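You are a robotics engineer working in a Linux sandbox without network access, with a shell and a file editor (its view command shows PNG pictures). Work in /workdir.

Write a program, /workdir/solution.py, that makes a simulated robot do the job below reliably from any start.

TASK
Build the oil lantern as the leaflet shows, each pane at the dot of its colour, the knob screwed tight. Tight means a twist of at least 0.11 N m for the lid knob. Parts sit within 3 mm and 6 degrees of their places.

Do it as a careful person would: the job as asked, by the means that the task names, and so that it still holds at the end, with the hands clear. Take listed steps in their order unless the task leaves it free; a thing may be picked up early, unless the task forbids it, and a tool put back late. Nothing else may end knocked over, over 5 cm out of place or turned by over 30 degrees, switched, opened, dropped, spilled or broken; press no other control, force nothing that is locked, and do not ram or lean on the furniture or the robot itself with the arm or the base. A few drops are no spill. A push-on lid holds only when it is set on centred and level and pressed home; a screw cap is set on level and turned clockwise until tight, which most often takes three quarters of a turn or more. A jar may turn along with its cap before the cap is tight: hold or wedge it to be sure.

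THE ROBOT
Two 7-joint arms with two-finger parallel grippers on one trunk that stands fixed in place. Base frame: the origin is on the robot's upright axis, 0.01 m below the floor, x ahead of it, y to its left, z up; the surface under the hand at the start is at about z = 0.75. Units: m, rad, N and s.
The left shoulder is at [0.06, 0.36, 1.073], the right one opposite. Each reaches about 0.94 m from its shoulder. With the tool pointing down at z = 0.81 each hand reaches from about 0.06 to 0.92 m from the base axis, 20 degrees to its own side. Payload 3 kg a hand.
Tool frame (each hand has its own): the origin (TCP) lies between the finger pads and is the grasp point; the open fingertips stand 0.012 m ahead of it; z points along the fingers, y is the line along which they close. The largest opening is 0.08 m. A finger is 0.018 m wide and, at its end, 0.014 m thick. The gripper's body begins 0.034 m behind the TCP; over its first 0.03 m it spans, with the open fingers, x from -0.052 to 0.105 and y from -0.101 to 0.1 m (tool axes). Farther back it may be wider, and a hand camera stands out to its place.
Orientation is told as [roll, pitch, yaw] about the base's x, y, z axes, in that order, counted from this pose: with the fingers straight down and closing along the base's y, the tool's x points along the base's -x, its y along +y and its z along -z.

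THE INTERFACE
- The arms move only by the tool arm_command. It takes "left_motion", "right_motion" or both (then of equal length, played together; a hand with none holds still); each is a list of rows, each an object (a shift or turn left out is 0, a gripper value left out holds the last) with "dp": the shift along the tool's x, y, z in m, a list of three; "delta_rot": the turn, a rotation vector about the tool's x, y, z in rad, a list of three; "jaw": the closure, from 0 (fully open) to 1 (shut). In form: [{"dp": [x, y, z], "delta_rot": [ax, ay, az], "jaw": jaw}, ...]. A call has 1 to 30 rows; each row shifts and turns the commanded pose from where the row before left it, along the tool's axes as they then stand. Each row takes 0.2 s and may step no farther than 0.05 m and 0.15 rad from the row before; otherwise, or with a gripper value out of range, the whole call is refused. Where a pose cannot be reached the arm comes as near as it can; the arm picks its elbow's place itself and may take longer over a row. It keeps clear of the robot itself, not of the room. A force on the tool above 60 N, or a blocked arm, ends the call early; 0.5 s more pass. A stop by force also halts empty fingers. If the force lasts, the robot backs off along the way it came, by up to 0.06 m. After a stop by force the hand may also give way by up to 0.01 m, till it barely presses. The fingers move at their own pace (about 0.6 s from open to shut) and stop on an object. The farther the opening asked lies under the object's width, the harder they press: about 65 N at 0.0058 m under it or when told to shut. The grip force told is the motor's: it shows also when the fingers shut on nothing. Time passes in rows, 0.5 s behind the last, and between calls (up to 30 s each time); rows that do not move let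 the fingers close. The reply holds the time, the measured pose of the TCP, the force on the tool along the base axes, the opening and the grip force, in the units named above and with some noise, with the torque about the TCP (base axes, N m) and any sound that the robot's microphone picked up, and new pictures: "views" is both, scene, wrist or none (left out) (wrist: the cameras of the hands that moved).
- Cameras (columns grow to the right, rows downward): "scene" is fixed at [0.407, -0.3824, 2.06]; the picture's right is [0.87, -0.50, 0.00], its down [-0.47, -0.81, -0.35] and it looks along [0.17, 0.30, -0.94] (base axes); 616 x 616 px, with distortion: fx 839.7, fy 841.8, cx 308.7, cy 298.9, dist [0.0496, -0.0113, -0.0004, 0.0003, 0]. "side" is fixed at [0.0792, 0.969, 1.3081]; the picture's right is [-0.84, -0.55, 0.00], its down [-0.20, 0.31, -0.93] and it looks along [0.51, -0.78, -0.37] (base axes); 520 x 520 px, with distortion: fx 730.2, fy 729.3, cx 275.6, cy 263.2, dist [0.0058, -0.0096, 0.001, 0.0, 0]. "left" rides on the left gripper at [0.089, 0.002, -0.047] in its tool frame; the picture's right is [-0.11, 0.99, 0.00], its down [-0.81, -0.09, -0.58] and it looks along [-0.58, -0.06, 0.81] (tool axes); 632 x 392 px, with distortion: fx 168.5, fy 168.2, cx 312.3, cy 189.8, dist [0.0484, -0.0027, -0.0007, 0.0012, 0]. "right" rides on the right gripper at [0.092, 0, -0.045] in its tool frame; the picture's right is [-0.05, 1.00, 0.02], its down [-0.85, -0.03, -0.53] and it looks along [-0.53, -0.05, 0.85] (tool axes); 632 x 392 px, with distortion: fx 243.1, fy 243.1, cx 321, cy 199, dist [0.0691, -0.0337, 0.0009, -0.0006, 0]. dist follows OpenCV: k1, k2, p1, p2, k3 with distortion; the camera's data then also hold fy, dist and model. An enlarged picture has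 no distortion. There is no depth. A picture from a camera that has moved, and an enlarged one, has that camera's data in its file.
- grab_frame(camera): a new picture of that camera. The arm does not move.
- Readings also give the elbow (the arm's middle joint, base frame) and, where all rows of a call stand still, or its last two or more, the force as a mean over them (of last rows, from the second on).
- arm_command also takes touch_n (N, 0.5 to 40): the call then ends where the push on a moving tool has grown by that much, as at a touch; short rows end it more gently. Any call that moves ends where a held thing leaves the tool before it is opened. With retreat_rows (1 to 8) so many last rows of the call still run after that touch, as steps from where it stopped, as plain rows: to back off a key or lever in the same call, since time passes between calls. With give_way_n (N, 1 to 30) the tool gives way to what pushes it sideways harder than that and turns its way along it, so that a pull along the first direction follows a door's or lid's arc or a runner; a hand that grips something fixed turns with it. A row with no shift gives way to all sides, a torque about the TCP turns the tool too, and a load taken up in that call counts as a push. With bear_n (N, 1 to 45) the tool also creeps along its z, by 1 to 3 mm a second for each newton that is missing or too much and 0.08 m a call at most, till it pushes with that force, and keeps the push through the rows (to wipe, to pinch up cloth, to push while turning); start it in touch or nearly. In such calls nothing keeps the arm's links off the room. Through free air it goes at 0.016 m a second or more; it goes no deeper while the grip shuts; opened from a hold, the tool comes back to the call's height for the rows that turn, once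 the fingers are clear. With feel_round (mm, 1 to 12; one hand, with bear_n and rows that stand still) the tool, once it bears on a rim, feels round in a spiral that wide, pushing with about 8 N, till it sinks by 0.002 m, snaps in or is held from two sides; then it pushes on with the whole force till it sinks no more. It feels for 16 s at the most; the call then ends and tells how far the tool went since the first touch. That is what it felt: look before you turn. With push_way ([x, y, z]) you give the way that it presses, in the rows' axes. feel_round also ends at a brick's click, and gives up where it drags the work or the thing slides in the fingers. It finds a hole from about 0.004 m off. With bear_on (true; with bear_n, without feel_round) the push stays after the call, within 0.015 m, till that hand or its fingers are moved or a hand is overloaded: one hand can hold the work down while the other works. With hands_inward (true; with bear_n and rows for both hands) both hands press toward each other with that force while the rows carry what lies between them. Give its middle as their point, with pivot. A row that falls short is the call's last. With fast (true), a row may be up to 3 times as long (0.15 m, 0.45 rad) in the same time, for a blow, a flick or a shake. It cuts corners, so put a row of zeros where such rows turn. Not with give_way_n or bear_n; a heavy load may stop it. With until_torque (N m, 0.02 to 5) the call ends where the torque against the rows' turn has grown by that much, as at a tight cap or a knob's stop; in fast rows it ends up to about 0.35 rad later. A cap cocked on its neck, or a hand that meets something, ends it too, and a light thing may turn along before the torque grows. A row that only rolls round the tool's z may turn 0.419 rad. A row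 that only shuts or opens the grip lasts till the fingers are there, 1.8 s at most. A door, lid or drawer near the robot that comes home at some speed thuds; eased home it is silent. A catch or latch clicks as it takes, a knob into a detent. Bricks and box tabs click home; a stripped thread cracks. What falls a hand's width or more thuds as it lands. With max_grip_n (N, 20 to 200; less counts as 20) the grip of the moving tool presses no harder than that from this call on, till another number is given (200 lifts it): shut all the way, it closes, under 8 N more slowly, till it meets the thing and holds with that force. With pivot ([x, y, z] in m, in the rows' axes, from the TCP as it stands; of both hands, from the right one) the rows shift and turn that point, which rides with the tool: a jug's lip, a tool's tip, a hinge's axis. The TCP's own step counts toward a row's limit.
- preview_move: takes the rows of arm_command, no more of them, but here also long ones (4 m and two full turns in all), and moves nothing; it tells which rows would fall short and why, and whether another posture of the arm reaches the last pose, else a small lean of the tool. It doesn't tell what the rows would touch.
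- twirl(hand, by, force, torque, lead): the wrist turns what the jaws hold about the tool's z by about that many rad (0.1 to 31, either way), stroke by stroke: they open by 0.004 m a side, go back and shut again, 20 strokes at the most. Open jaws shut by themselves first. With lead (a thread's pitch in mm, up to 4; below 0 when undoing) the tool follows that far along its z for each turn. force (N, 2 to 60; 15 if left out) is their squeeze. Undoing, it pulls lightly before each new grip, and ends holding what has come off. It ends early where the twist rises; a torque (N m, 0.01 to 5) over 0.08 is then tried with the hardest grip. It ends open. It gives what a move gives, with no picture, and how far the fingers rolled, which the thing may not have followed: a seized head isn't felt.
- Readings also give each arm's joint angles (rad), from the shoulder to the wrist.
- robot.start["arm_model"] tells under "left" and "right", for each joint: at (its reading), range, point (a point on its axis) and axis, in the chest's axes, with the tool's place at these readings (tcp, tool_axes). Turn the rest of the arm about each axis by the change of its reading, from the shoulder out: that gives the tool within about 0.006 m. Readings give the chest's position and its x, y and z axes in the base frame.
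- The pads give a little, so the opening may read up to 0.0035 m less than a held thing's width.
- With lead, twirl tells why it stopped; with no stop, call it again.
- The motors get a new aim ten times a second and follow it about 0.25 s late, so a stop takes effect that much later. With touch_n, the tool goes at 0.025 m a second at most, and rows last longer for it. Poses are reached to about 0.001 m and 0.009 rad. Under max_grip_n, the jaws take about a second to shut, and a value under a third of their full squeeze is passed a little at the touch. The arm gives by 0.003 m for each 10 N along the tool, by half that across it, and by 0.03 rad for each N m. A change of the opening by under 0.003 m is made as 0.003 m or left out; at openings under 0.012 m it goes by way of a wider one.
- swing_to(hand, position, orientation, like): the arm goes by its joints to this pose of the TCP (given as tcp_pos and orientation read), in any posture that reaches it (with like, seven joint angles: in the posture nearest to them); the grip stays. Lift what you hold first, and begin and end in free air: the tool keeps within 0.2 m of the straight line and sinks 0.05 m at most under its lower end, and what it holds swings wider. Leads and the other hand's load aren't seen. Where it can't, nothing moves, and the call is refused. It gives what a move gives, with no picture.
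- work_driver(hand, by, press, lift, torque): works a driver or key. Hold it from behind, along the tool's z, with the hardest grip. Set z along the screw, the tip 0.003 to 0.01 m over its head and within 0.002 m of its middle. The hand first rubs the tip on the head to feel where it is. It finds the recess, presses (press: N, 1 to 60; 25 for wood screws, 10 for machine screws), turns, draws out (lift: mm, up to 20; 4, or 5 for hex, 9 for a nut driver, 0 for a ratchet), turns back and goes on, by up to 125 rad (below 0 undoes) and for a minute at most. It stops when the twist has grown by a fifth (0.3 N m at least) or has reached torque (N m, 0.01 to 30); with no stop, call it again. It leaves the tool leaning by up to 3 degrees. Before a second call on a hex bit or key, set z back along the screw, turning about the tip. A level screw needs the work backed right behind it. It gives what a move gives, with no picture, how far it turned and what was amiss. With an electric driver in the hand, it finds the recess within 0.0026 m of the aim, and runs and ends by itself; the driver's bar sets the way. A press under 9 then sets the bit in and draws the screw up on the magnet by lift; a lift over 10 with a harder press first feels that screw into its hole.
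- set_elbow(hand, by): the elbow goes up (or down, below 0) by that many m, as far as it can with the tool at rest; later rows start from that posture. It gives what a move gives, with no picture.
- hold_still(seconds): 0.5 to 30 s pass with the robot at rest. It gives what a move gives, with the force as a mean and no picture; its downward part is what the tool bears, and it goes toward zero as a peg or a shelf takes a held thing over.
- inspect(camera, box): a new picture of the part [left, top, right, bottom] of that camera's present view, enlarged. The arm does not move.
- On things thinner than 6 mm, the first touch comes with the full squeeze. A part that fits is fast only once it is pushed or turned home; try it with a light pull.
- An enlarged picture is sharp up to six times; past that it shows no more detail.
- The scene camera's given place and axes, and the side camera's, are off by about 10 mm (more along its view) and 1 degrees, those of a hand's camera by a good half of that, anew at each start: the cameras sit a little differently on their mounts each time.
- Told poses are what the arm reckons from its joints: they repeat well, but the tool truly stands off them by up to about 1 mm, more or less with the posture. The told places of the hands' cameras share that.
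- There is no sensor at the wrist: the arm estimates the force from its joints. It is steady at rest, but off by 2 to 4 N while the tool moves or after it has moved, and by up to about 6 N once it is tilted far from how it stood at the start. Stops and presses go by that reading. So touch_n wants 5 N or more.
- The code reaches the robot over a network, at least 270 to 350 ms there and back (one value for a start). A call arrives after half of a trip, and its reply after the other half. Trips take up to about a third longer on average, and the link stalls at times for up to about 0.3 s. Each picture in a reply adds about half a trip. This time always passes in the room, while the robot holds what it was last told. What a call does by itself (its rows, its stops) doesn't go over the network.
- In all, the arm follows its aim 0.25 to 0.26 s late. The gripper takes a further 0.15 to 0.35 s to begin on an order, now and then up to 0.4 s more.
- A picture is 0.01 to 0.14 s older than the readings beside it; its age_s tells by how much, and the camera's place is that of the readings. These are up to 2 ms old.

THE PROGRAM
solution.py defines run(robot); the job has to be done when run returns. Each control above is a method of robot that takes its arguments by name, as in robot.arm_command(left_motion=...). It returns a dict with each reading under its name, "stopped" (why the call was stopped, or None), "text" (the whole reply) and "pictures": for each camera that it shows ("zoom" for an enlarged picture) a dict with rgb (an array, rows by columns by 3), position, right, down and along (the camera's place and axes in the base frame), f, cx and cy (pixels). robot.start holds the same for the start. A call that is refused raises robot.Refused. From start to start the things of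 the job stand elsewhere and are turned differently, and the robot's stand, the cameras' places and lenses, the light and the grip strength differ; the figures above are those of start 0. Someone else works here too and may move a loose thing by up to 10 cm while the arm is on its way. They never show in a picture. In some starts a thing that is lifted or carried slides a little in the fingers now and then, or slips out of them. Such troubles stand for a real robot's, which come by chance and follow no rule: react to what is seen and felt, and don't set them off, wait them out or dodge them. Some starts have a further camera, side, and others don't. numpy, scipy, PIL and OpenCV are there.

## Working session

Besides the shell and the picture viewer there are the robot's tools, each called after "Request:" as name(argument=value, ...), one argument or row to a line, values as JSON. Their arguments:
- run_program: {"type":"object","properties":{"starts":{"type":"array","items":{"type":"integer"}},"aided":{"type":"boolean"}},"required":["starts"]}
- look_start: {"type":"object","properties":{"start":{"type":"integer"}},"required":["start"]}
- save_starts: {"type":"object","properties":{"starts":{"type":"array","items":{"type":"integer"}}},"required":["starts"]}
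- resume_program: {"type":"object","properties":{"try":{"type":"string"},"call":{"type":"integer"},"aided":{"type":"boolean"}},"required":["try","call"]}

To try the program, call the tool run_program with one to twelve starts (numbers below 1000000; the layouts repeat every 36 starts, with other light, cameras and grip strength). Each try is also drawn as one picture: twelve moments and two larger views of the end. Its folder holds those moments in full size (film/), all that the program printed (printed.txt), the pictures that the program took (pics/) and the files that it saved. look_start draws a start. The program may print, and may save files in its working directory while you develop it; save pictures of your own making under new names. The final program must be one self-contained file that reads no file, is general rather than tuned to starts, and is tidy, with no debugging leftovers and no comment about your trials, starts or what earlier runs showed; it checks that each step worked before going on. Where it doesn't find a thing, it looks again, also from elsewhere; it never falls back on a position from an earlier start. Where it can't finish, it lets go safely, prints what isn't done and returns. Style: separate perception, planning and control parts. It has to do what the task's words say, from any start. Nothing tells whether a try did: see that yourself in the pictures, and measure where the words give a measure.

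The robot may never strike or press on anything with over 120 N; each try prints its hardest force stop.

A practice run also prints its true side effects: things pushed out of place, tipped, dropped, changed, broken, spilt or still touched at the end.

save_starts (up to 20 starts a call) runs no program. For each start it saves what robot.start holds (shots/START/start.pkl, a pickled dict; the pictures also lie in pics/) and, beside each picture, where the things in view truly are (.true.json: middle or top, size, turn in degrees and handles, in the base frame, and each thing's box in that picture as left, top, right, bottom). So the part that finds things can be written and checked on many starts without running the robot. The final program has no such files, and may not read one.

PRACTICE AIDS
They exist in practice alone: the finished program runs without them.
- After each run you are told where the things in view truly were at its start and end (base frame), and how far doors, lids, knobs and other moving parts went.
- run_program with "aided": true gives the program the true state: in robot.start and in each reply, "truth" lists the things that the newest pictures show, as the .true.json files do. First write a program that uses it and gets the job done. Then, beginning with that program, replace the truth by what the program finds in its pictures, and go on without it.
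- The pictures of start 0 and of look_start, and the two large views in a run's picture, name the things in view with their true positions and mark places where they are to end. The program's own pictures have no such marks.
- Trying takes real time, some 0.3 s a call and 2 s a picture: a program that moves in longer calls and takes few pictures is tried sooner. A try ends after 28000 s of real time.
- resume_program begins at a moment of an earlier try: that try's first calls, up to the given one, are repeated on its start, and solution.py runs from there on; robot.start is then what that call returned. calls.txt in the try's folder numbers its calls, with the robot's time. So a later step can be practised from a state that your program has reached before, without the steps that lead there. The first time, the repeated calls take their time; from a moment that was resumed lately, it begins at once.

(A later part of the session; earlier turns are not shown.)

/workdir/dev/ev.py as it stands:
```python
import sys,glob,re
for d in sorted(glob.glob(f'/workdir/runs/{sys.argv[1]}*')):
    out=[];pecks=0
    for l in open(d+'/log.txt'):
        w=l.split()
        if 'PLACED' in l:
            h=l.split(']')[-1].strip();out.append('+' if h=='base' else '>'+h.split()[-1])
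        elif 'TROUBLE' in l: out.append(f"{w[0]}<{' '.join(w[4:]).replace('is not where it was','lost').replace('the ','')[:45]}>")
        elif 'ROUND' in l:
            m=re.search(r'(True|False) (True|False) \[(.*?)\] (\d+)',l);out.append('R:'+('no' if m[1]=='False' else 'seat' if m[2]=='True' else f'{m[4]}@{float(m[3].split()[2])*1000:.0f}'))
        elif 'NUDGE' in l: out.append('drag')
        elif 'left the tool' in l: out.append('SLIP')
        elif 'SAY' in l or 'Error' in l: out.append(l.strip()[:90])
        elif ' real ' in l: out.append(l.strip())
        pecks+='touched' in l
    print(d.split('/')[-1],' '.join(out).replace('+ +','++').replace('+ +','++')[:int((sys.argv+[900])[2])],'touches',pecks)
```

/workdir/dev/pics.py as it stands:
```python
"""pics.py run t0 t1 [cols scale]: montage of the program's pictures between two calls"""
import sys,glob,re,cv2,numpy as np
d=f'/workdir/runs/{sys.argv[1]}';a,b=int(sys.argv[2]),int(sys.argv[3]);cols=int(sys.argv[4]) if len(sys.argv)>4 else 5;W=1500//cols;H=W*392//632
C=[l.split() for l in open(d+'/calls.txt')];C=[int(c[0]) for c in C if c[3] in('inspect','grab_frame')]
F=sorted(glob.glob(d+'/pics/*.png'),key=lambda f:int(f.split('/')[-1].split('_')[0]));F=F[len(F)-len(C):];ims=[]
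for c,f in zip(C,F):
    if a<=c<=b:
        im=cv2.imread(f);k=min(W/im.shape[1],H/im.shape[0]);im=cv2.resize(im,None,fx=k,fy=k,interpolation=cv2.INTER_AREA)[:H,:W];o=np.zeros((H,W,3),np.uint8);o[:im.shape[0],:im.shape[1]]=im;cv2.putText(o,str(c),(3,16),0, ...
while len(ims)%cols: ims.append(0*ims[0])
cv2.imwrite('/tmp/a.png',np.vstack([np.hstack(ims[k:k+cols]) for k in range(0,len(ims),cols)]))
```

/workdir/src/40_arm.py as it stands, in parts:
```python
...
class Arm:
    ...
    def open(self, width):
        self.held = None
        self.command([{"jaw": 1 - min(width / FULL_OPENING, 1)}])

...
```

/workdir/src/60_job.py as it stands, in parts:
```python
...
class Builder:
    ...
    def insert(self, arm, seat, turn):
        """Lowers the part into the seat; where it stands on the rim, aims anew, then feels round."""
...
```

View /tmp/a.png

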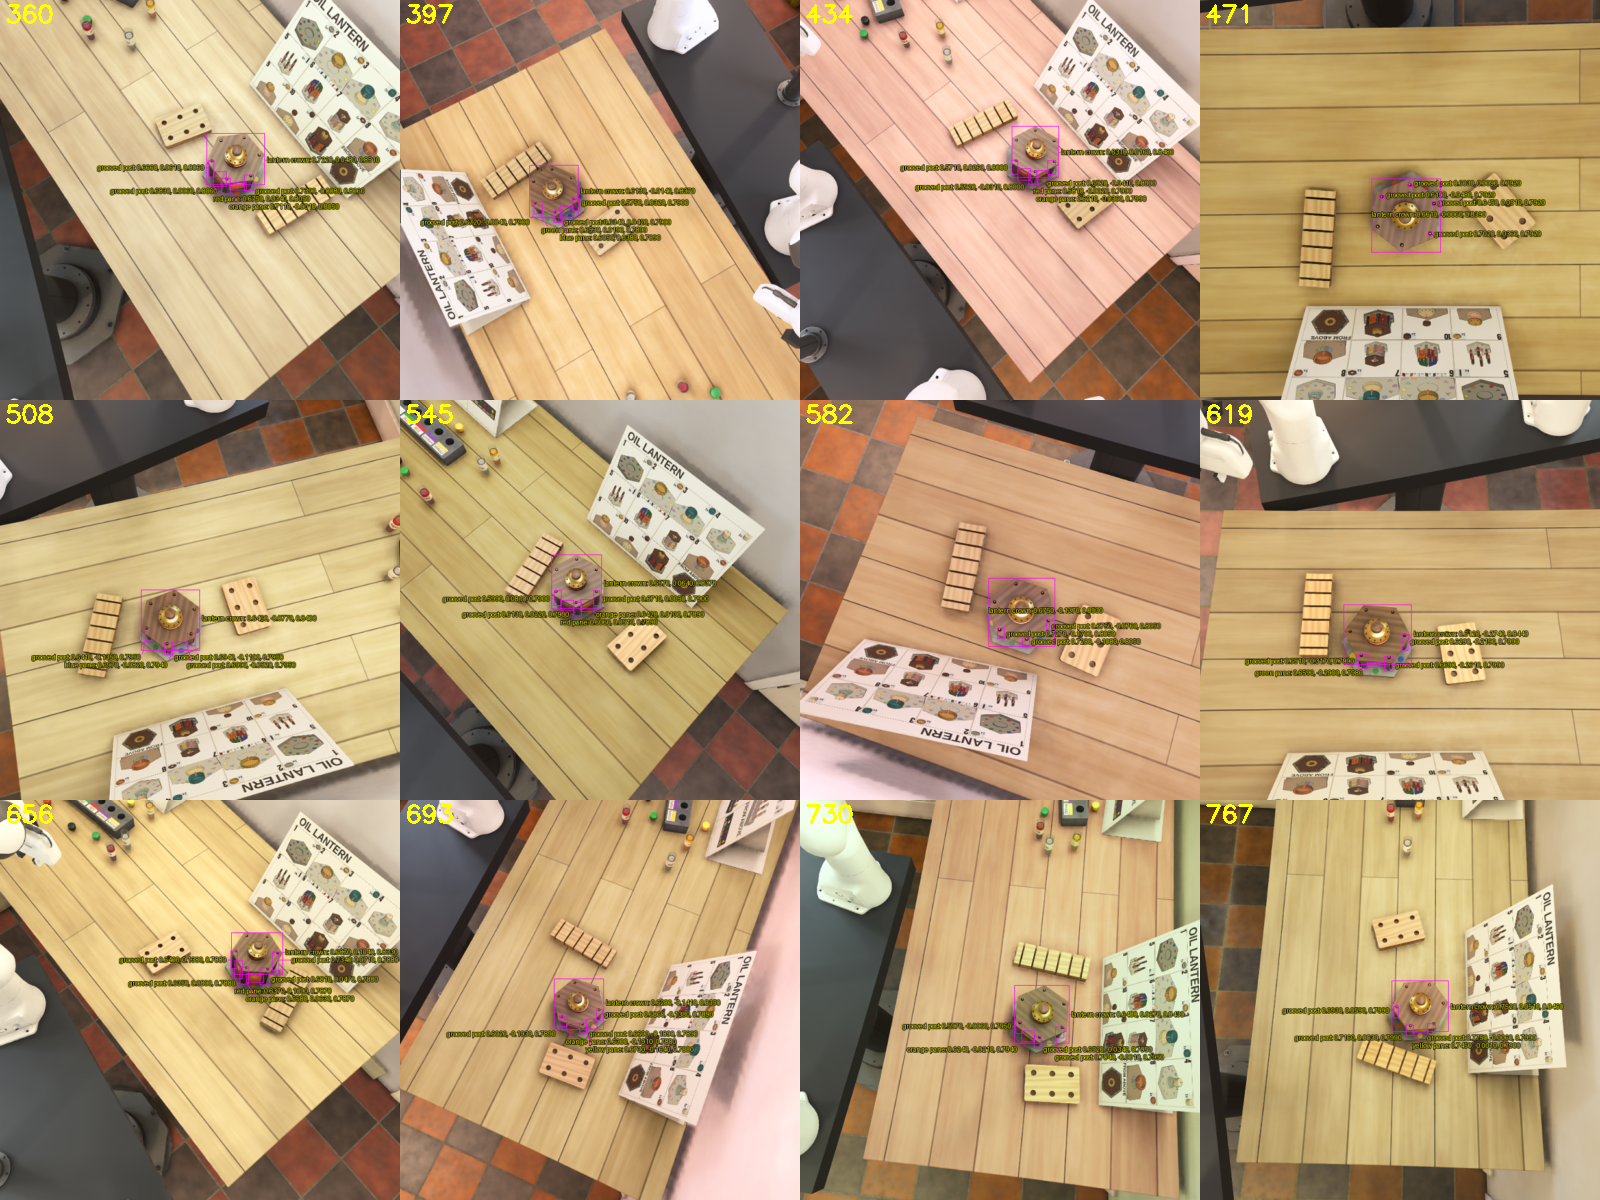

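```bash
cd /workdir; cat src/40_arm.py src/45_body.py
```

```text
# ---------------------------------------------------------------------------
# Control
# ---------------------------------------------------------------------------

FULL_OPENING = 80 * MM
# Under a push the commanded pose lies deeper than the tool, and the tool creeps outward (m/N).
SINKING, CREEP = 0.55 * MM, 0.11 * MM


def rows_between(start, end, step, turn_step=0.14):
    turn = rotvec(start.R.T @ end.R)
    count = int(max(norm(end.p - start.p) / step, norm(turn) / turn_step)) + 1
    return [{"dp": ((end.p - start.p) @ start.toward(end, k / count).R / count).tolist(),
             "delta_rot": (turn / count).tolist()} for k in range(count)]


class Arm:
    """One arm: its readings, its commanded pose (aim), and the part that it holds in its grip."""

    def __init__(self, robot, hand):
        self.robot, self.hand = robot, hand
        self.held = self.grip = self.pinch = None
        self.note(robot.start, astray=True)
        self.camera, self.easy_joints = Camera(robot, hand, self), self.joints.tolist()

    def note(self, reply, astray):
        """Takes in the readings, and notices when the held part is gone."""
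        position, angles, self.width, self.torque, self.elbow, self.joints = (
            np.array(reply[f"{self.hand}_{name}"], float)
            for name in ("tcp_pos", "orientation", "width", "wrist_torque", "elbow", "joint angles"))
        self.pose = Pose(position, Rotation.from_euler("xyz", angles).as_matrix() @ DOWN)
        if astray:
            self.aim_anew()
        if self.held:
            self.held.pose = self.pose @ self.grip.inverse()
            if self.width < max(self.pinch.width * self.held.scale - 6 * MM, 1 * MM):
                part, self.held = self.held, None
                raise Lost(part)

    def aim_anew(self):
        self.aim, self.arrivals = self.pose, 1

    def call(self, control, **arguments):
        """Runs one of the robot's controls; tells whether it was stopped."""
        try:
            reply = control(**arguments)
        except self.robot.Refused as refusal:
            raise Trouble(f"the {self.hand} arm refused: {refusal}") from None
        self.note(reply, astray=reply["stopped"] or "feel_round" in arguments)
        return bool(reply["stopped"])

    def bulk(self, width=None):
        load = self.grip.local(self.held.at(Pose()).cloud) if self.held else ()
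        return Bulk(self.hand, self.width if width is None else width, load)

    def command(self, rows, **options):
        """Plays the rows; tells whether they were cut short."""
        return any(self.call(self.robot.arm_command, **{f"{self.hand}_motion": rows[k:k + 30]}, **options)
                   for k in range(0, len(rows), 30))

    def follow(self, poses, step=45 * MM, width=None, **options):
        """Goes through the poses, setting the jaws after the first; tells whether it was stopped."""
        legs = [rows_between(start, end, step) for start, end in zip([self.aim, *poses], poses)]
        if width is not None:
            legs[1][0]["jaw"] = 1 - min(width / FULL_OPENING, 1)
        self.aim = poses[-1]
        return self.command(sum(legs, []), **options)

    def move(self, *poses, **options):
        """Goes through the poses in free air."""
        if self.follow(poses, **options):
            raise Trouble(f"the {self.hand} hand met something on its way")
        off = norm(self.pose.p - self.aim.p) > 2.5 * MM or self.pose.angle_to(self.aim) > 1.2 * DEG
        self.arrivals = 1 if off else min(self.arrivals + 1, 8)
        self.aim = self.aim.toward(self.pose, 1 / self.arrivals)
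        if norm(self.pose.p - poses[-1].p) > 8 * MM or self.pose.angle_to(poses[-1]) > 3 * DEG:
            raise Trouble(f"the {self.hand} hand falls short")

    def raise_elbow(self):
        """Brings the elbow back up if it has wandered to a side, where joints run into their ends."""
        sideways = unit(np.cross(UP, wrist(self.hand, self.pose) - shoulder(self.hand)))
        for _ in range(2):
            if abs((self.elbow - shoulder(self.hand)) @ sideways) > 50 * MM:
                self.call(self.robot.set_elbow, hand=self.hand, by=0.3)

    def unwind(self, height):
        """If the forearm has rolled over, rises and swings back into an easy posture at this height."""
        if abs(self.joints[4]) > 1.85:
            self.follow([self.aim.shifted(UP * max(height - self.aim.p[2], 0))])
            outward = level(self.pose.p - shoulder(self.hand))
            place = level(shoulder(self.hand)) + 0.5 * unit(outward) + UP * height
            self.call(self.robot.swing_to, hand=self.hand, position=place.tolist(),
                      orientation=[0, 0, float(bearing(outward))], like=self.easy_joints)
            self.aim_anew()

    def settle(self, pose, within):
        """Goes to a nearby pose, and closer if need be."""
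        for _ in range(3):
            self.move(pose, step=20 * MM)
            if norm(level(self.pose.p - pose.p)) < within:
                return

    def touch(self, pose, force=6, step=3 * MM):
        """Goes slowly down toward the pose till it meets something; tells whether it did."""
        met = self.follow([Pose(level(pose.p) + UP * self.aim.p[2], pose.R), pose], step, touch_n=force)
        if met:
            self.aim = Pose(level(pose.p) + UP * self.pose.p[2], pose.R)
        return met

    def lower(self, pose):
        """Goes down to the pose, ready to stop at anything in the way."""
        if self.touch(pose, 9, 5 * MM) and self.pose.p[2] > pose.p[2] + 2 * MM:
            raise Trouble(f"the {self.hand} hand met something below it")

    def dip(self, pose, deeper):
        """Goes straight to the pose, and so much deeper if nothing stops the fingertips."""
        self.follow([pose, pose.shifted(-UP * deeper)], 2.5 * MM, touch_n=5)
        if norm(self.pose.p - pose.p) > 5 * MM:
            raise Trouble(f"the {self.hand} hand met something below it")

    def feel(self, force, width):
        """Presses down and feels round for the way in."""
        self.command([{}, {}], bear_n=force, feel_round=width / MM,
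                     push_way=(-UP @ self.aim.R).tolist())

    def wipe(self, start, end):
        """Sets the fingertips down at the start, draws them to the end with a light push, and rises."""
        if self.touch(start.shifted(-8 * MM * UP)):
            self.follow([Pose(level(end.p) + UP * self.aim.p[2], end.R)], 4 * MM, bear_n=8,
                        push_way=(-UP @ self.aim.R).tolist())
        self.aim_anew()
        self.move(self.aim.shifted(35 * MM * UP), step=9 * MM)

    @contextmanager
    def bearing_down(self, force):
        """For a while, presses the tool straight down where it stands."""
        place = self.pose.p
        shift = -CREEP * force * unit(level(place - shoulder(self.hand)))
        for _ in range(2):
            self.command([{"dp": (shift @ self.aim.R / 4).tolist()}] * 4 + [{}], bear_n=force)
            self.aim, shift = self.aim.shifted(shift), level(place - self.pose.p)
        self.aim = self.aim.shifted(-UP * SINKING * force)
        try:
            yield
        finally:
            self.follow([Pose(level(place) + UP * self.pose.p[2], self.aim.R)], step=4 * MM)

    def wring(self, angle, **options):
        """Rolls the tool clockwise; tells the torque that is read against that."""
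        count = int(abs(angle) / 0.4) + 1
        self.aim = self.aim @ Pose(R=rot(UP * angle))
        self.command([{"delta_rot": [0, 0, angle / count]}] * count, **options)
        return self.torque[2]

    def open(self, width):
        self.held = None
        self.command([{"jaw": 1 - min(width / FULL_OPENING, 1)}])

    def let_go(self, width, shift=0.0):
        """Takes the push off what is gripped and shifts it, then opens the jaws and rises."""
        self.settle(Pose(self.pose.p + shift + 0.3 * MM * UP, self.aim.R), 0.5 * MM)
        self.open(width)
        self.move(self.aim.shifted(35 * MM * UP), step=9 * MM)

    def shut(self, part, pinch):
        """Grips the part, and makes sure that something of its width is between the pads."""
        self.command([{"jaw": 1}], max_grip_n=pinch.force)
        if not -3.5 * MM < self.width - pinch.width * part.scale < 1.5 * MM or self.width < MM:
            self.open(opening(part, pinch))
            raise Lost(part)

    def hold(self, part, pinch):
        self.shut(part, pinch)
        self.held, self.pinch, self.grip = part, pinch, part.pose.inverse() @ self.pose

class Body:
    """The robot as a whole: moves one hand at a time through the room."""

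    def __init__(self, robot, world):
        self.world, self.scene = world, Camera(robot, "scene")
        self.arms = {hand: Arm(robot, hand) for hand in HANDS}

    def nearest(self, point):
        return min(self.arms.values(), key=lambda arm: norm(point - shoulder(arm.hand)))

    def carry(self, arm, goal, width=None):
        arm.unwind(self.world.table + 0.33)
        route = Room(self.world, arm.held).route(arm.bulk(width), arm.aim, goal)
        arm.move(*route, width=width)
        arm.raise_elbow()

    def park(self, but=None):
        for arm in self.arms.values():
            if arm is not but and norm(arm.aim.p - parking(arm.hand).p) > 20 * MM:
                self.carry(arm, parking(arm.hand))

    def go(self, arm, goal, width=None):
        self.park(but=arm)
        self.carry(arm, goal, width)

    def go_over(self, arm, pose, width=None):
        self.go(arm, Room(self.world, arm.held).hover(arm.bulk(width), pose), width)

    def look_at(self, arm, point, distance, turn, pitch):
        """Points a hand's camera at the point, from nearer the shoulder if need be; False if it can't."""
        bulk, room = arm.bulk(FULL_OPENING), Room(self.world)
        homeward = unit(np.cross(UP, shoulder(arm.hand) - point))
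        for lean, farther in ((0, 0), (0.05, 0.04), (0.2, 0.02), (0.35, 0.05), (0.5, 0.08)):
            pose = lookout(arm.camera, point, distance + farther, turn, pitch)
            pose = pose.turned(homeward * lean, point)
            if (posture_cost(arm.hand, pose) < 6 and room.gaps(bulk, pose).min() > 40 * MM
                    and bulk.lowest(pose) > self.world.table + SAFE_HEIGHT):
                with suppress(Trouble):
                    self.go(arm, pose, FULL_OPENING)
                    return True
        return False
```

```bash
cd /workdir; cat > dev/seq.py <<'F'
import sys
def seq(d):
    out=[];t0=0
    for l in open(f'/workdir/runs/{d}/calls.txt'):
        w=l.split(); n=int(w[0]); t=float(w[1]); k=w[3]
        out.append((n,t,t-t0,k,' '.join(w[4:]))); t0=t
    return out
if __name__=='__main__':
    for d in sys.argv[1:]:
        s=seq(d); print(d,set(x[4] for x in s))
        txt=''.join({'arm_command':'a','set_elbow':'','inspect':'|','grab_frame':'G','swing_to':'S'}.get(x[3],'?')+(f'[{x[0]}]' if x[0]%50==0 else '') for x in s)
        print(txt)
F
python dev/seq.py 057_start508 057_start767 057_start582; cat dev/res.sh; cat dev/wrap.py | head -120; ls runs/057_start508/pics | head -5; ls runs/057_start508/pics | wc -l
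```

```text
057_start508 {''}
aaG|a|a|a|aa|aa|aa|a|a|a|aa|a|a|a|a|aa|aa[50]|aa|a|aG|||||||||||||||GaGaaGa||a||a||a||a[100]a|a|aaaaaaa||a||aaaaaaa||a|a|aaaaaaa|||a|||aaaaaa[150]a||aaa|a|aaaaaaa|||a|||aaaaa|||aaaaa||a||a||a|aa[200]aaa||a||aaaaaaa||a||a||a|aaaaaaa||a||aaaaaaa||a||a[250]||a|aaaaa||a||aaaaaa||aa||a||a|aaaaa||a||aaaaa|[300]|aaaaa||a||a||a|aaaaa||a||aaaaa||aaa||aaa||a|aaa[350]aa||a||aaaaa||aaa||a|aaaaa||a||aaaaaa||a||a|aaa[400]aa||a||aaaaaa||a||a|aaaaa||a||aaaaaaaa||a||a|aaaaa[450]||a||aaaaaa||a||a|aaaaaaa||a||aaaaaaaa||a||a|aaaaa[500]||a||aaaaaa||aaa|a|aaaaaaaaa|a|a|a|a|a|a|a|aaaaa|[550]|a||aaaaa||a|a|aaaaa|||a|||aaaaaa||aa|a|aaaaa|[600]||a|||aaaaaaaaa||a|a|aaaaa|||a|||aaaaaaa|||aaa|||[650]aaaaaaaa||aaaaaaaaaa||aaaaaaaa||aaaaaaaa||aaaaaaaa[700]a||aaaaaaaa||aaaaaaaaaa||aaaaaaaaaaaaaaaaaaaaaaaaa[750]aaaaaaaaaaaaaaaaaaaaaaaaa||aaaaaaaaaaaaaaaaaaaaaaa[800]aaaaaaaaaaaaaaaaaaaaaaaaaaa|||a
057_start767 {''}
aaG|a|a|a|aa|aa|aa|a|a|a|aa|a|a|a|a|aa|aa[50]|aa|a|aG||||||||||||||||||||||GaGaaGa||a||a||a|[100]|aa|a|aaaaaa|a|aaaaa|aa|a|aaaaa||a||aaaaaaaaa||a[150]a|a|aaaaaa|||a|||aaaaaaa||a|a|aaaaa|||a|||aaaaaaa|[200]|a||a|aaaaa||a||aaaaa||a||a||a|aaaaa||a||aaa||aaaa[250]a||a||a||a|aaaaa||a||aaaaa||aaaaa||a||a||a|aaaaa||[300]a||aaaaa||a||a||a|aaaaa||a||aaaaaaa||a||a||a|aaaaa[350]||a||aaaaaaa||aa||a|aaaaa||a||aaaaaa||a||a|aaa[400]aa||a||aaaaaaaa||a||a|aaaaa||a||aaaaaa||aa||a|a[450]aaaaa||a||aaaaaa||aa||a|aaaaa||a||aaaaaaaa||a||a|[500]aaaaa||a||aaaaaaaa||aaa|a|aaaaaaa||a||aaaaaaa||a[550]|a|aaaaa|||a|||aaaaaaa||a|a|aaaaa|||a|||aaaaaaaaa|[600]|a|a|aaaaa|||a|||aaaaa|||a|||aaaaaaaaaa||aaaaaaaa|[650]|aaaaaaaa||aaaaaaaa||aaaaaaaa||aaaaaaaa||aaaaaaaa|[700]|aaaaaaaaaaaaaaaaaaaaaaaaaaaaaaaaaaaaaaaaaaaaaaaaa[750]||aaaaaaaaaaaaaaaaaaaaaaaaaaaaaaaaaaaaaaaaaaaaaaaa[800]a||aaaaaaaaaaaaaaaaaaaaaaaaaaaaaaaaaaaaaaaaaaaaaaa[850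]aaa|||a
057_start582 {''}
aaG|a|a|a|aa|aa|aa|a|a|a|aa|a|a|a|a|a|aa[50]|aa|a|aG|||||||||||||||||||||||||||||GaGaaGa||a|[100]|a||a||aaa|aa|aaaaa||a||aaaaaa||aaa|a|aaaaa|[150]||a||||aaaaaa||a|a|aaaaa|||a|||aaaaaaaa||a||a||a|a[200]aaaa||a||aaaaa||a||a||a|aaaaa||a||aaaaa||a||a|aaaa[250]a||a||aaaaaaaaa||a||a||a|aaaaa||a||aaaaaa||aa||a[300]||a|aaaaa||a||aaa||aaaaaa||a||aaa||a|aaaaa||a||a[350]aaaa||a||a|aaaaa||a||aaaaaa||a||a|aaaaa||a||aaaaa[400]a||a||a|aaaaa||a||aaaaaaaa||a||a|aaaaa||a||aaaaaa|[450]|a||a|aaaaa||a||aaaaaa||a||a|aaaaa||a||aaaaaaaa||[500]aa|a|aaaaaaa||a||aaaaaaa||aa|a|aaaaaaa|||a|||aaaaa[550]aa||aaa|a|aaaaa|||a|||aaaaa||a|a|aaaaa|||a|||aaa[600]aaaa|||a|||aaaaaaaa||aaaaaaaaaa||aaaaaaaaaa||aaaaa[650]aaa||aaaaaaaa||aaaaaaaaaa||aaaaaaaa||aaaaaaaaaaaaa[700]aaaaaaaaaaaaaaaaaaaaaaaaaaaaaaaaaaaaa|||aaaaaaaa||[750]|a
# res.sh [run call]...   (resume point chosen by start number)
python - "$@" <<'F'
import sys
a=sys.argv[1:];R={r.split('start')[1]:(r,int(c)) for r,c in zip(a[::2],a[1::2])}
open('/workdir/solution.py','w').write(f"""import sys,os; sys.path.insert(0,'/workdir/dev')
import wrap
def run(robot): wrap.run(robot,resume={R}.get(os.getcwd().split('start')[-1]))
""")
F
"""dev wrapper: logs + overlays + snapshots"""
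import sys,os,pickle,time,traceback,glob
sys.path.insert(0,'/workdir/dev')
import lib as L
from lib import np,cv2,MM,DEG
class Log:
    n=0;t=0;truth=[];k=0;robot=None;views=[];sides=[]
def log(*a): print(f'{Log.n:3d} {Log.t:5.0f}',*a,file=Log.f,flush=True)
class Proxy:
    def __getattr__(s,name):
        if name.startswith('__'): raise AttributeError(name)
        f=getattr(Log.robot,name)
        if name in('start','Refused'): return f
        def g(**k):
            r=f(**k);Log.n+=1;Log.t=r.get('time_s',Log.t)
            if r.get('truth') and r.get('pictures'): Log.truth=r['truth']
            if name not in('inspect','grab_frame'):
                h=k.get('hand') or ('left' if 'left_motion' in k else 'right')
                print(Log.n,h,r.get(h+'_tcp_pos'),r.get(h+'_orientation'),r.get(h+'_joint angles'),r.get(h+'_elbow'),file=open('joints.txt','a'))
                extra=[l.replace("the force on the tool changed by as much as was asked; the commanded pose now lies on the row's line, as far along as the tool got",'touch') for l in r['text'].split('\n') if not l.startswith(('left_','right_','time_s','chest','left joints','right joints','stops so far'))]
                if name=='set_elbow': log('   elbow',r.get(h+'_elbow'))
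                elif extra: log('   !',h,r.get(h+'_tcp_pos'),r.get(h+'_ft_force'),r.get(h+'_width'),*extra)
            return r
        return g
def hook(owner,name,after,before=None):
    f=getattr(owner,name)
    def g(*a,**k):
        if before: before(*a,**k)
        t=time.process_time()
        try: r=f(*a,**k)
        except L.Trouble as e:
            if not hasattr(e,'told'): e.told=1;log('TROUBLE',name,e)
            raise
        Log.dt=time.process_time()-t
        if after: after(r,*a,**k)
        return r
    setattr(owner,name,g)
def terr(part):
    key=part.name if 'pane' in part.name or 'rack' in part.name else {'lid':'pierced','candle':'votive'}.get(part.name,part.name)
    C=[np.array(t['centre']) for t in Log.truth if key in t['name']]
    if not C: return ''
    c=min(C,key=lambda c:L.norm(c-part.middle));return 'true'+str(((part.point((0,0,(part.shape.low[2]+part.shape.high[2])/2))-c)/MM).round(1))
def shown(kind,r,view,part,others,**extra):
    Log.k+=1;p=part.at(r[1])
    log(f'  #{Log.k} {kind} {part.name} {r[0]:.2f} d{((p.pose.p-part.pose.p)/MM).round(1)} r{(L.rotvec(p.pose.R@part.pose.R.T)/DEG).round(1)}',terr(p),f'{Log.dt:.1f}s')
    im=L.overlay(view,[p],others);cv2.putText(im,f'{part.name} {r[0]:.2f}',(5,im.shape[0]-8),0,0.6,(0,255,255),2);cv2.imwrite(f'ov/{Log.k}.jpg',im)
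    kept,view.kept=view.kept,{}
    pickle.dump((kind,view,(part.name,part.pose,part.scale,bool(part.seat),len(part.shape.solids)),[(o.name,o.pose,o.scale) for o in others],r,extra,terr(p)),open(f'ov/{Log.k}.pkl','wb'));view.kept=kept
def install():
    hook(L,'recognise',lambda r,v,p,o,*a:shown('see',r,v,p,o,args=a))
    hook(L,'recognise_held',lambda r,v,p,t,o:shown('held',r,v,p,o,tool=t))
    hook(L.Scout,'sight_base',lambda r,s,c,g,d:shown('gauge '+c.name,(r[1],r[2].pose),r[0],g,()))
    hook(L.Scout,'find_base',lambda r,s:log('BASE',s.world.base.pose.p,round(s.world.base.scale*1e3,4),[round(t['size'][0]/.1418,3) for t in Log.robot.start.get('truth',[]) if 'crown' in t['name']],L.name_colours(s.world.dots),[(c.fix.p/MM,L.rotvec(c.fix.R)/DEG) for c in [a.camera for a in s.body.arms.values()]]))
    hook(L.Scout,'name_panes',lambda r,s:log('PANES',[(p.name,terr(p)) for p in s.world.panes]))
    hook(L.Planner,'choose',lambda p,s,w:log(f'PLAN {p.part.name} {p.hand} cost {p.cost:.1f} w{p.pinch.width} tilt {L.tool_tilt(p.part.pose@p.grip)/DEG:.0f} roll {L.roll(p.hand,p.part.pose@p.grip):.1f} at {p.part.pose.p} -> {p.seat.holder.name} {Log.dt:.1f}s'))
    hook(L.Arm,'settle',lambda r,a,p,w:log('   settle',((a.pose.p-p.p)/MM).round(1),(L.rotvec(a.pose.R@p.R.T)/DEG).round(1)))
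    hook(L.Arm,'touch',lambda r,a,p,*x:log('   touched' if r else '   reached',((a.pose.p-p.p)/MM).round(1),(L.rotvec(a.pose.R@p.R.T)/DEG).round(1)))
    hook(L.Arm,'shut',lambda r,a,p,*x,**k:log('   shut',p.name,(a.width/p.scale).round(1)))
    hook(L.Planner,'dragging',lambda r,s,p:log('NUDGE',p.name,r[0],r[1].p,round(L.tool_tilt(r[1])/DEG),r[2].p,round(r[1].angle_to(r[2]),1),f'{Log.dt:.0f}s'))
    hook(L.Arm,'wipe',lambda r,a,p,s:log('   wiped',a.pose.p))
    def putting(b,a,s): Log.part=a.held
    hook(L.Builder,'put',lambda r,b,a,s:log('PLACED',Log.part.name,((Log.part.pose.p-s.pose.p)/MM).round(1),s.holder.name),putting)
    hook(L.Builder,'give_up',None,lambda b,r:log('SAY give up',traceback.format_exc() if not isinstance(r,L.Trouble) else r))
    def sides(r,vs,p,o):
        Log.sides.append((r,vs,p,o))
    def rounded(r,s,p,seats):
        if Log.sides:
            r_,vs,q,o=max(Log.sides,key=lambda x:x[0][0])
            for v in vs: shown('side',r_,v,q,o)
        log('ROUND',p.name,r,bool(p.seat),p.pose.p,round(p.pose.lean/DEG),[round(float(x[0][0]),2) for x in Log.sides],f'{Log.dt:.0f}s');Log.sides.clear()
    hook(L,'recognise_from_sides',sides);hook(L.Scout,'look_round',rounded)
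    def clut(r,v,t,k):
        Log.k+=1;im=v.rgb[...,::-1].copy()
        for u in v.project(r): cv2.circle(im,tuple(int(a) for a in u),1,(255,0,255),-1)
        cv2.imwrite(f'ov/{Log.k}.jpg',im);log(f'  #{Log.k} clutter',len(r))
    hook(L,'find_clutter',clut)
    hook(L.Arm,'wring',lambda r,a,ang,**k:log('   wring',round(ang,1),k,a.pose.p,r) if abs(ang)>.1 else print(r,end=' ',file=Log.f))
    def snap(b,*a): pickle.dump((b,Log.k),open(f'snap/{Log.n}.pkl','wb'));log('---')
    hook(L.Builder,'recover',None,snap);hook(L.Builder,'advance',None)
def named(name):
    return getattr(L,(name if 'rack' in name else name.split()[-1]).upper().replace(' ','_'))
class OldPinch:
    def __new__(c,*a): return L.Pinch(*a[:len(L.Pinch._fields)])
class Old(pickle.Unpickler):
    def find_class(s,m,n): return OldPinch if n=='Pinch' else super().find_class(m,n)
def load(path):
    b,k=Old(open(path,'rb')).load()
    for a in b.body.arms.values():
        if not hasattr(a,'joints'): a.joints=np.zeros(7);a.easy_joints=[0,0,0,2.1,0,1,0]
    if not hasattr(b,'twist'): b.twist=0.2*b.__dict__.pop('tight',0)
    if not hasattr(b.scout,'doubted'): b.scout.doubted=set()
    for p in b.world.kit+[b.world.leaflet]: p.shape=named(p.name)
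    return b,k
def run(robot,resume=None,job=None):
    Log.robot=robot;Log.f=open('log.txt','w');os.makedirs('ov',exist_ok=True);os.makedirs('snap',exist_ok=True);install();t=time.time()
    try:
        if resume:
            b,Log.k=load(f'/workdir/runs/{resume[0]}/snap/{resume[1]}.pkl');Log.n=resume[1]
            if b.steps and not b.world.dish.seat: b.persist(b.make_room)
            (job or L.Builder.assemble)(b)
        elif job: job(L.Builder(Proxy()))
        else: L.run(Proxy())
        log('END')
    except Exception: log(traceback.format_exc())
    log('real',round(time.time()-t),'cpu',round(time.process_time()));print(' '*3000)
000_left.json
000_left.png
000_right.json
000_right.png
000_scene.json
546
```

```bash
cd /workdir; python dev/seq.py 054_start32 | tail -c 420; bash dev/res.sh; cat solution.py; python dev/pics.py 057_start508 512 550
```

```text
]aaaa||a||a|aaaaa||a||aaaaa||aaa||aaaaaaaa||a||a|aa[550]aaa||a||aaaaaaa||a||a|aaaaa||a||aaaaaa||a||a|aaaaa[600]||a||aaaaaa||a|a|aaaaa||a||aaaaaaa||aa|a|aaaaaaa|[650]a|a|a|a|a|a|a|aaaaa|||a|||aaaaa||a|a|aaaaa|||a|||a[700]aaaaaa||aa|a|aaaaa|||a|||aaaaaaaaa|||aaa|||aaaaa[750]aaaaa||aaaaaaaaa||aaaaaaaa||aaaaaaaaa||aaaaaaaaaa|[800]|aaaaaaaa||aaaaaaaa||aaaaaaaaaaaaaaaaaaaaaaaaaaaaa[850]aaaaaaaaaaaaaaaaaaaaaaa|||aaaaaa|||a
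import sys,os; sys.path.insert(0,'/workdir/dev')
import wrap
def run(robot): wrap.run(robot,resume={}.get(os.getcwd().split('start')[-1]))
```

View /tmp/a.png

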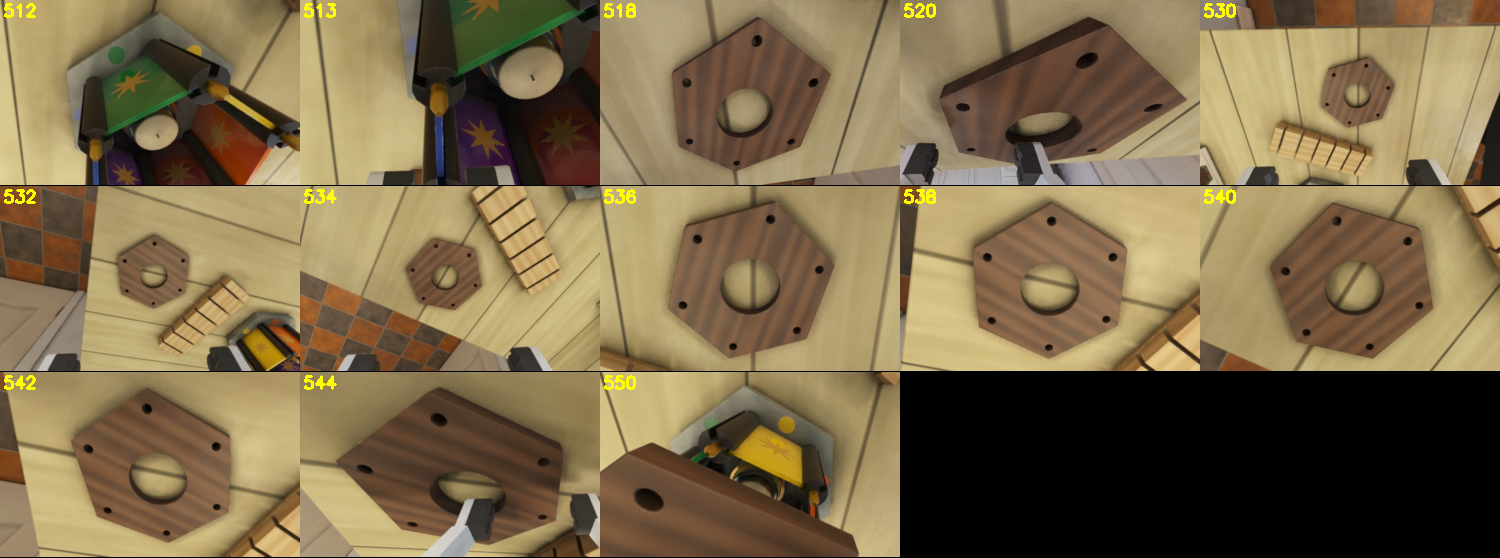

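Request:
run_program(
  starts=[508,767,32],
  aided=true,
)

```text
start 508: the program ran to its end; ended at 1507 s after 825 calls; force stops 0; side effects: none; picture: runs/058_start508/film.png
truly, at the start (base frame, m): grooved post middle [0.64, 0.15, 0.798], turned -158.0 degrees; grooved post middle [0.63, 0.102, 0.798], turned -31.0 degrees; grooved post middle [0.686, 0.141, 0.798], turned 62.0 degrees; grooved post middle [0.676, 0.093, 0.798], turned 169.0 degrees; grooved post middle [0.732, 0.132, 0.798], turned -171.0 degrees; grooved post middle [0.722, 0.084, 0.798], turned 84.0 degrees; red pane middle [0.623, -0.267, 0.783], turned -127.0 degrees; orange pane middle [0.569, -0.227, 0.783], turned -127.0 degrees; yellow pane middle [0.516, -0.187, 0.783], turned 53.0 degrees; green pane middle [0.542, -0.207, 0.783], turned -127.0 degrees; blue pane middle [0.596, -0.247, 0.783], turned -127.0 degrees; purple pane middle [0.65, -0.287, 0.783], turned 53.0 degrees; drip dish middle [0.801, 0.047, 0.746], turned -101.0 degrees; candle cup middle [0.685, 0.204, 0.75], turned 24.0 degrees; votive candle middle [0.8, -0.356, 0.755], turned 47.0 degrees; lantern crown middle [0.497, -0.344, 0.744], turned -115.0 degrees
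truly, at the end (base frame, m): grooved post middle [0.695, -0.11, 0.795], turned -35.0 degrees; grooved post middle [0.7, -0.053, 0.795], turned 25.0 degrees; grooved post middle [0.594, -0.101, 0.795], turned -35.0 degrees; grooved post middle [0.652, -0.019, 0.795], turned -155.0 degrees; grooved post middle [0.6, -0.044, 0.795], turned 145.0 degrees; grooved post middle [0.642, -0.135, 0.795], turned 25.0 degrees; red pane middle [0.626, -0.031, 0.794], turned -155.0 degrees; orange pane middle [0.597, -0.072, 0.794], turned -95.0 degrees; yellow pane middle [0.619, -0.118, 0.794], turned 145.0 degrees; green pane middle [0.669, -0.122, 0.794], turned -155.0 degrees; blue pane middle [0.697, -0.081, 0.794], turned -95.0 degrees; purple pane middle [0.676, -0.036, 0.794], turned 145.0 degrees; drip dish middle [0.647, -0.077, 0.757], turned 119.0 degrees; candle cup middle [0.648, -0.077, 0.765], turned -11.0 degrees; votive candle middle [0.647, -0.077, 0.774], turned 159.0 degrees; lantern crown middle [0.648, -0.077, 0.84], turned -95.0 degrees

start 767: the program ran to its end; ended at 1887 s after 988 calls; force stops 0; side effects: none; picture: runs/058_start767/film.png
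truly, at the start (base frame, m): grooved post middle [0.708, 0.334, 0.803], turned 99.0 degrees; grooved post middle [0.71, 0.284, 0.803], turned -94.0 degrees; grooved post middle [0.757, 0.335, 0.803], turned -55.0 degrees; grooved post middle [0.758, 0.285, 0.803], turned -149.0 degrees; grooved post middle [0.805, 0.336, 0.803], turned -120.0 degrees; grooved post middle [0.806, 0.286, 0.803], turned -37.0 degrees; red pane middle [0.621, -0.037, 0.787], turned -122.0 degrees; orange pane middle [0.591, -0.018, 0.787], turned 58.0 degrees; yellow pane middle [0.68, -0.074, 0.787], turned 58.0 degrees; green pane middle [0.709, -0.093, 0.787], turned 57.0 degrees; blue pane middle [0.65, -0.056, 0.787], turned 58.0 degrees; purple pane middle [0.738, -0.112, 0.787], turned 58.0 degrees; drip dish middle [0.799, -0.322, 0.749], turned 68.0 degrees; candle cup middle [0.478, 0.116, 0.753], turned -7.0 degrees; votive candle middle [0.487, -0.007, 0.758], turned -98.0 degrees; lantern crown middle [0.526, -0.19, 0.746], turned -11.0 degrees
truly, at the end (base frame, m): grooved post middle [0.775, -0.004, 0.799], turned 52.0 degrees; grooved post middle [0.73, 0.107, 0.799], turned -128.0 degrees; grooved post middle [0.716, 0.004, 0.799], turned -128.0 degrees; grooved post middle [0.693, 0.06, 0.799], turned 172.0 degrees; grooved post middle [0.812, 0.043, 0.799], turned -8.0 degrees; grooved post middle [0.79, 0.099, 0.799], turned -68.0 degrees; red pane middle [0.712, 0.084, 0.798], turned -128.0 degrees; orange pane middle [0.705, 0.032, 0.798], turned 112.0 degrees; yellow pane middle [0.746, 0.0, 0.798], turned -8.0 degrees; green pane middle [0.794, 0.019, 0.798], turned 52.0 degrees; blue pane middle [0.802, 0.071, 0.798], turned -68.0 degrees; purple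 pane middle [0.761, 0.103, 0.798], turned -8.0 degrees; drip dish middle [0.753, 0.052, 0.76], turned 96.0 degrees; candle cup middle [0.752, 0.052, 0.768], turned -15.0 degrees; votive candle middle [0.752, 0.052, 0.777], turned -151.0 degrees; lantern crown middle [0.753, 0.051, 0.846], turned 52.0 degrees

start 32: the program ran to its end; ended at 1456 s after 790 calls; force stops 0; side effects: none; picture: runs/058_start32/film.png
truly, at the start (base frame, m): grooved post middle [0.579, 0.196, 0.8], turned -79.0 degrees; grooved post middle [0.585, 0.146, 0.8], turned 5.0 degrees; grooved post middle [0.627, 0.201, 0.8], turned -58.0 degrees; grooved post middle [0.633, 0.152, 0.8], turned 177.0 degrees; grooved post middle [0.674, 0.207, 0.8], turned 176.0 degrees; grooved post middle [0.68, 0.158, 0.8], turned -104.0 degrees; red pane middle [0.63, -0.187, 0.784], turned 89.0 degrees; orange pane middle [0.768, -0.191, 0.784], turned 89.0 degrees; yellow pane middle [0.733, -0.19, 0.784], turned 89.0 degrees; green pane middle [0.699, -0.189, 0.784], turned 89.0 degrees; blue pane middle [0.596, -0.186, 0.784], turned 89.0 degrees; purple pane middle [0.664, -0.188, 0.784], turned 89.0 degrees; drip dish middle [0.618, 0.28, 0.747], turned -94.0 degrees; candle cup middle [0.767, -0.017, 0.75], turned -169.0 degrees; votive candle middle [0.738, -0.274, 0.756], turned 53.0 degrees; lantern crown middle [0.563, -0.303, 0.744], turned -107.0 degrees
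truly, at the end (base frame, m): grooved post middle [0.616, -0.097, 0.796], turned -116.0 degrees; grooved post middle [0.701, -0.041, 0.796], turned 4.0 degrees; grooved post middle [0.583, -0.048, 0.796], turned 64.0 degrees; grooved post middle [0.669, 0.009, 0.796], turned 64.0 degrees; grooved post middle [0.609, 0.006, 0.796], turned 124.0 degrees; grooved post middle [0.675, -0.094, 0.796], turned -177.0 degrees; red pane middle [0.599, -0.072, 0.795], turned 123.0 degrees; orange pane middle [0.645, -0.095, 0.795], turned 3.0 degrees; yellow pane middle [0.688, -0.067, 0.795], turned -117.0 degrees; green pane middle [0.685, -0.016, 0.795], turned 123.0 degrees; blue pane middle [0.64, 0.007, 0.795], turned 3.0 degrees; purple pane middle [0.596, -0.02, 0.795], turned 63.0 degrees; drip dish middle [0.641, -0.044, 0.758], turned -40.0 degrees; candle cup middle [0.641, -0.044, 0.766], turned -151.0 degrees; votive candle middle [0.641, -0.044, 0.775], turned -18.0 degrees; lantern crown middle [0.642, -0.044, 0.843], turned -117.0 degrees
```

```bash
cd /workdir; cp dev/solution_057.py solution.py; python dev/ev.py 058 | cut -c1-260 | head -90
```

```text
058_start32 SLIP 102<dish lost> R:0@739 + >dish >cup +++++++++ SLIP 462<yellow pane lost> R:seat ++++ >crown >bowl >lid 790  1456 real 1809 cpu 133 touches 10
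058_start508 + >dish SLIP 165<candle lost> R:0@755 >cup +++++++++++++ >crown >bowl >lid SLIP 825  1507 real 2284 cpu 141 touches 12
058_start767 >table 129<dish lost> R:0@741 + >dish >cup +++++ SLIP 377<post lost> R:90@750 >table 447<post rack lost> R:0@741 ++++++++ >crown >bowl >lid 988  1887 real 3244 cpu 238 touches 21
```

```bash
cd /workdir; python - <<'F'
import sys; sys.path.insert(0,'dev')
from seq import seq
for d,a,b in (('057_start508',514,531),('057_start767',636,859),('054_start32',636,652)):
    print(d,' '.join(f"{x[0]}:{x[3][0]}{x[2]:.1f}" for x in seq(d) if a<=x[0]<=b))
F
```

```text
057_start508 514:a6.7 515:s1.3 516:a7.1 517:a2.2 518:i0.4 519:a5.8 520:i0.4 521:a1.2 522:a1.0 523:a1.7 524:a1.9 525:a1.4 526:a1.6 527:a6.9 528:a2.2 529:a5.0 530:i0.4 531:a4.4
057_start767 636:a4.1 637:a1.4 638:a1.8 639:a3.3 640:i0.3 641:i0.6 642:a1.5 643:a1.4 644:a1.9 645:a1.9 646:a4.1 647:a1.3 648:a1.8 649:a3.3 650:i0.3 651:i0.7 652:a1.4 653:a1.5 654:a1.9 655:a1.9 656:a4.1 657:a1.2 658:a1.9 659:a3.3 660:i0.4 661:i0.7 662:a1.3 663:a1.3 664:a2.0 665:a1.8 666:a4.1 667:a1.3 668:a1.7 669:a3.2 670:i0.3 671:i1.0 672:a1.4 673:a1.4 674:a1.9 675:a1.9 676:a4.1 677:a1.3 678:a1.7 679:a3.2 680:i0.4 681:i0.7 682:a1.3 683:a1.7 684:a1.9 685:a1.8 686:a4.1 687:a1.3 688:a1.9 689:a3.3 690:i0.3 691:i0.7 692:a1.4 693:a1.5 694:a1.8 695:a1.9 696:a4.3 697:a1.3 698:a1.9 699:a3.4 700:i0.4 701:i0.6 702:a1.4 703:a1.2 704:a1.8 705:a2.0 706:a2.5 707:a1.0 708:a1.1 709:a1.1 710:a1.0 711:a1.0 712:a1.1 713:a1.1 714:a1.1 715:a1.0 716:a1.2 717:a1.0 718:a1.0 719:a1.2 720:a1.1 721:a1.1 722:a1.1 723:a1.1 724:a1.0 725:a1.1 726:a1.2 727:a1.6 728:a1.9 729:a1.7 730:a1.1 731:a1.0 732:a1.1 733:a1.1 734:a1.0 735:a1.2 736:a1.0 737:a1.1 738:a1.0 739:a1.1 740:a1.0 741:a1.1 742:a1.1 743:a1.1 744:a1.0 745:a1.1 746:a1.0 747:a1.0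 748:a1.1 749:a1.0 750:a2.8 751:i0.3 752:i0.8 753:a1.3 754:a1.5 755:a1.9 756:a1.9 757:a2.5 758:a1.3 759:a1.0 760:a1.1 761:a1.1 762:a1.1 763:a1.0 764:a1.1 765:a1.2 766:a1.0 767:a1.2 768:a1.0 769:a1.1 770:a1.1 771:a1.0 772:a1.1 773:a1.0 774:a1.1 775:a1.0 776:a1.1 777:a1.2 778:a1.1 779:a2.8 780:a1.5 781:a1.1 782:a1.1 783:a1.1 784:a1.1 785:a1.2 786:a1.0 787:a1.1 788:a1.1 789:a1.1 790:a1.1 791:a1.7 792:a1.1 793:a1.0 794:a1.2 795:a1.9 796:a1.7 797:a1.1 798:a1.6 799:a1.1 800:a1.6 801:a2.7 802:i0.3 803:i0.7 804:a1.4 805:a1.8 806:a1.9 807:a1.8 808:a2.6 809:a1.1 810:a1.1 811:a1.1 812:a1.3 813:a1.0 814:a1.0 815:a1.2 816:a1.1 817:a1.2 818:a1.1 819:a1.0 820:a1.1 821:a1.0 822:a1.1 823:a1.0 824:a1.1 825:a1.2 826:a1.1 827:a1.1 828:a1.0 829:a2.2 830:a1.9 831:a1.7 832:a1.0 833:a1.9 834:a1.7 835:a1.8 836:a1.0 837:a1.1 838:a1.1 839:a1.0 840:a1.1 841:a1.2 842:a1.2 843:a1.0 844:a1.1 845:a1.0 846:a1.0 847:a1.2 848:a1.1 849:a1.2 850:a1.0 851:a1.1 852:a2.7 853:a6.7 854:i0.3 855:i0.6 856:i0.7 857:a7.0 858:s1.2 859:s1.1
054_start32 636:i0.5 637:a6.3 638:s1.2 639:a4.6 640:i0.3 641:a5.4 642:i0.3 643:a1.2 644:a1.0 645:a1.0 646:a1.5 647:a2.3 648:a1.4 649:a5.4 650:i0.3 651:a4.3 652:i0.3
```

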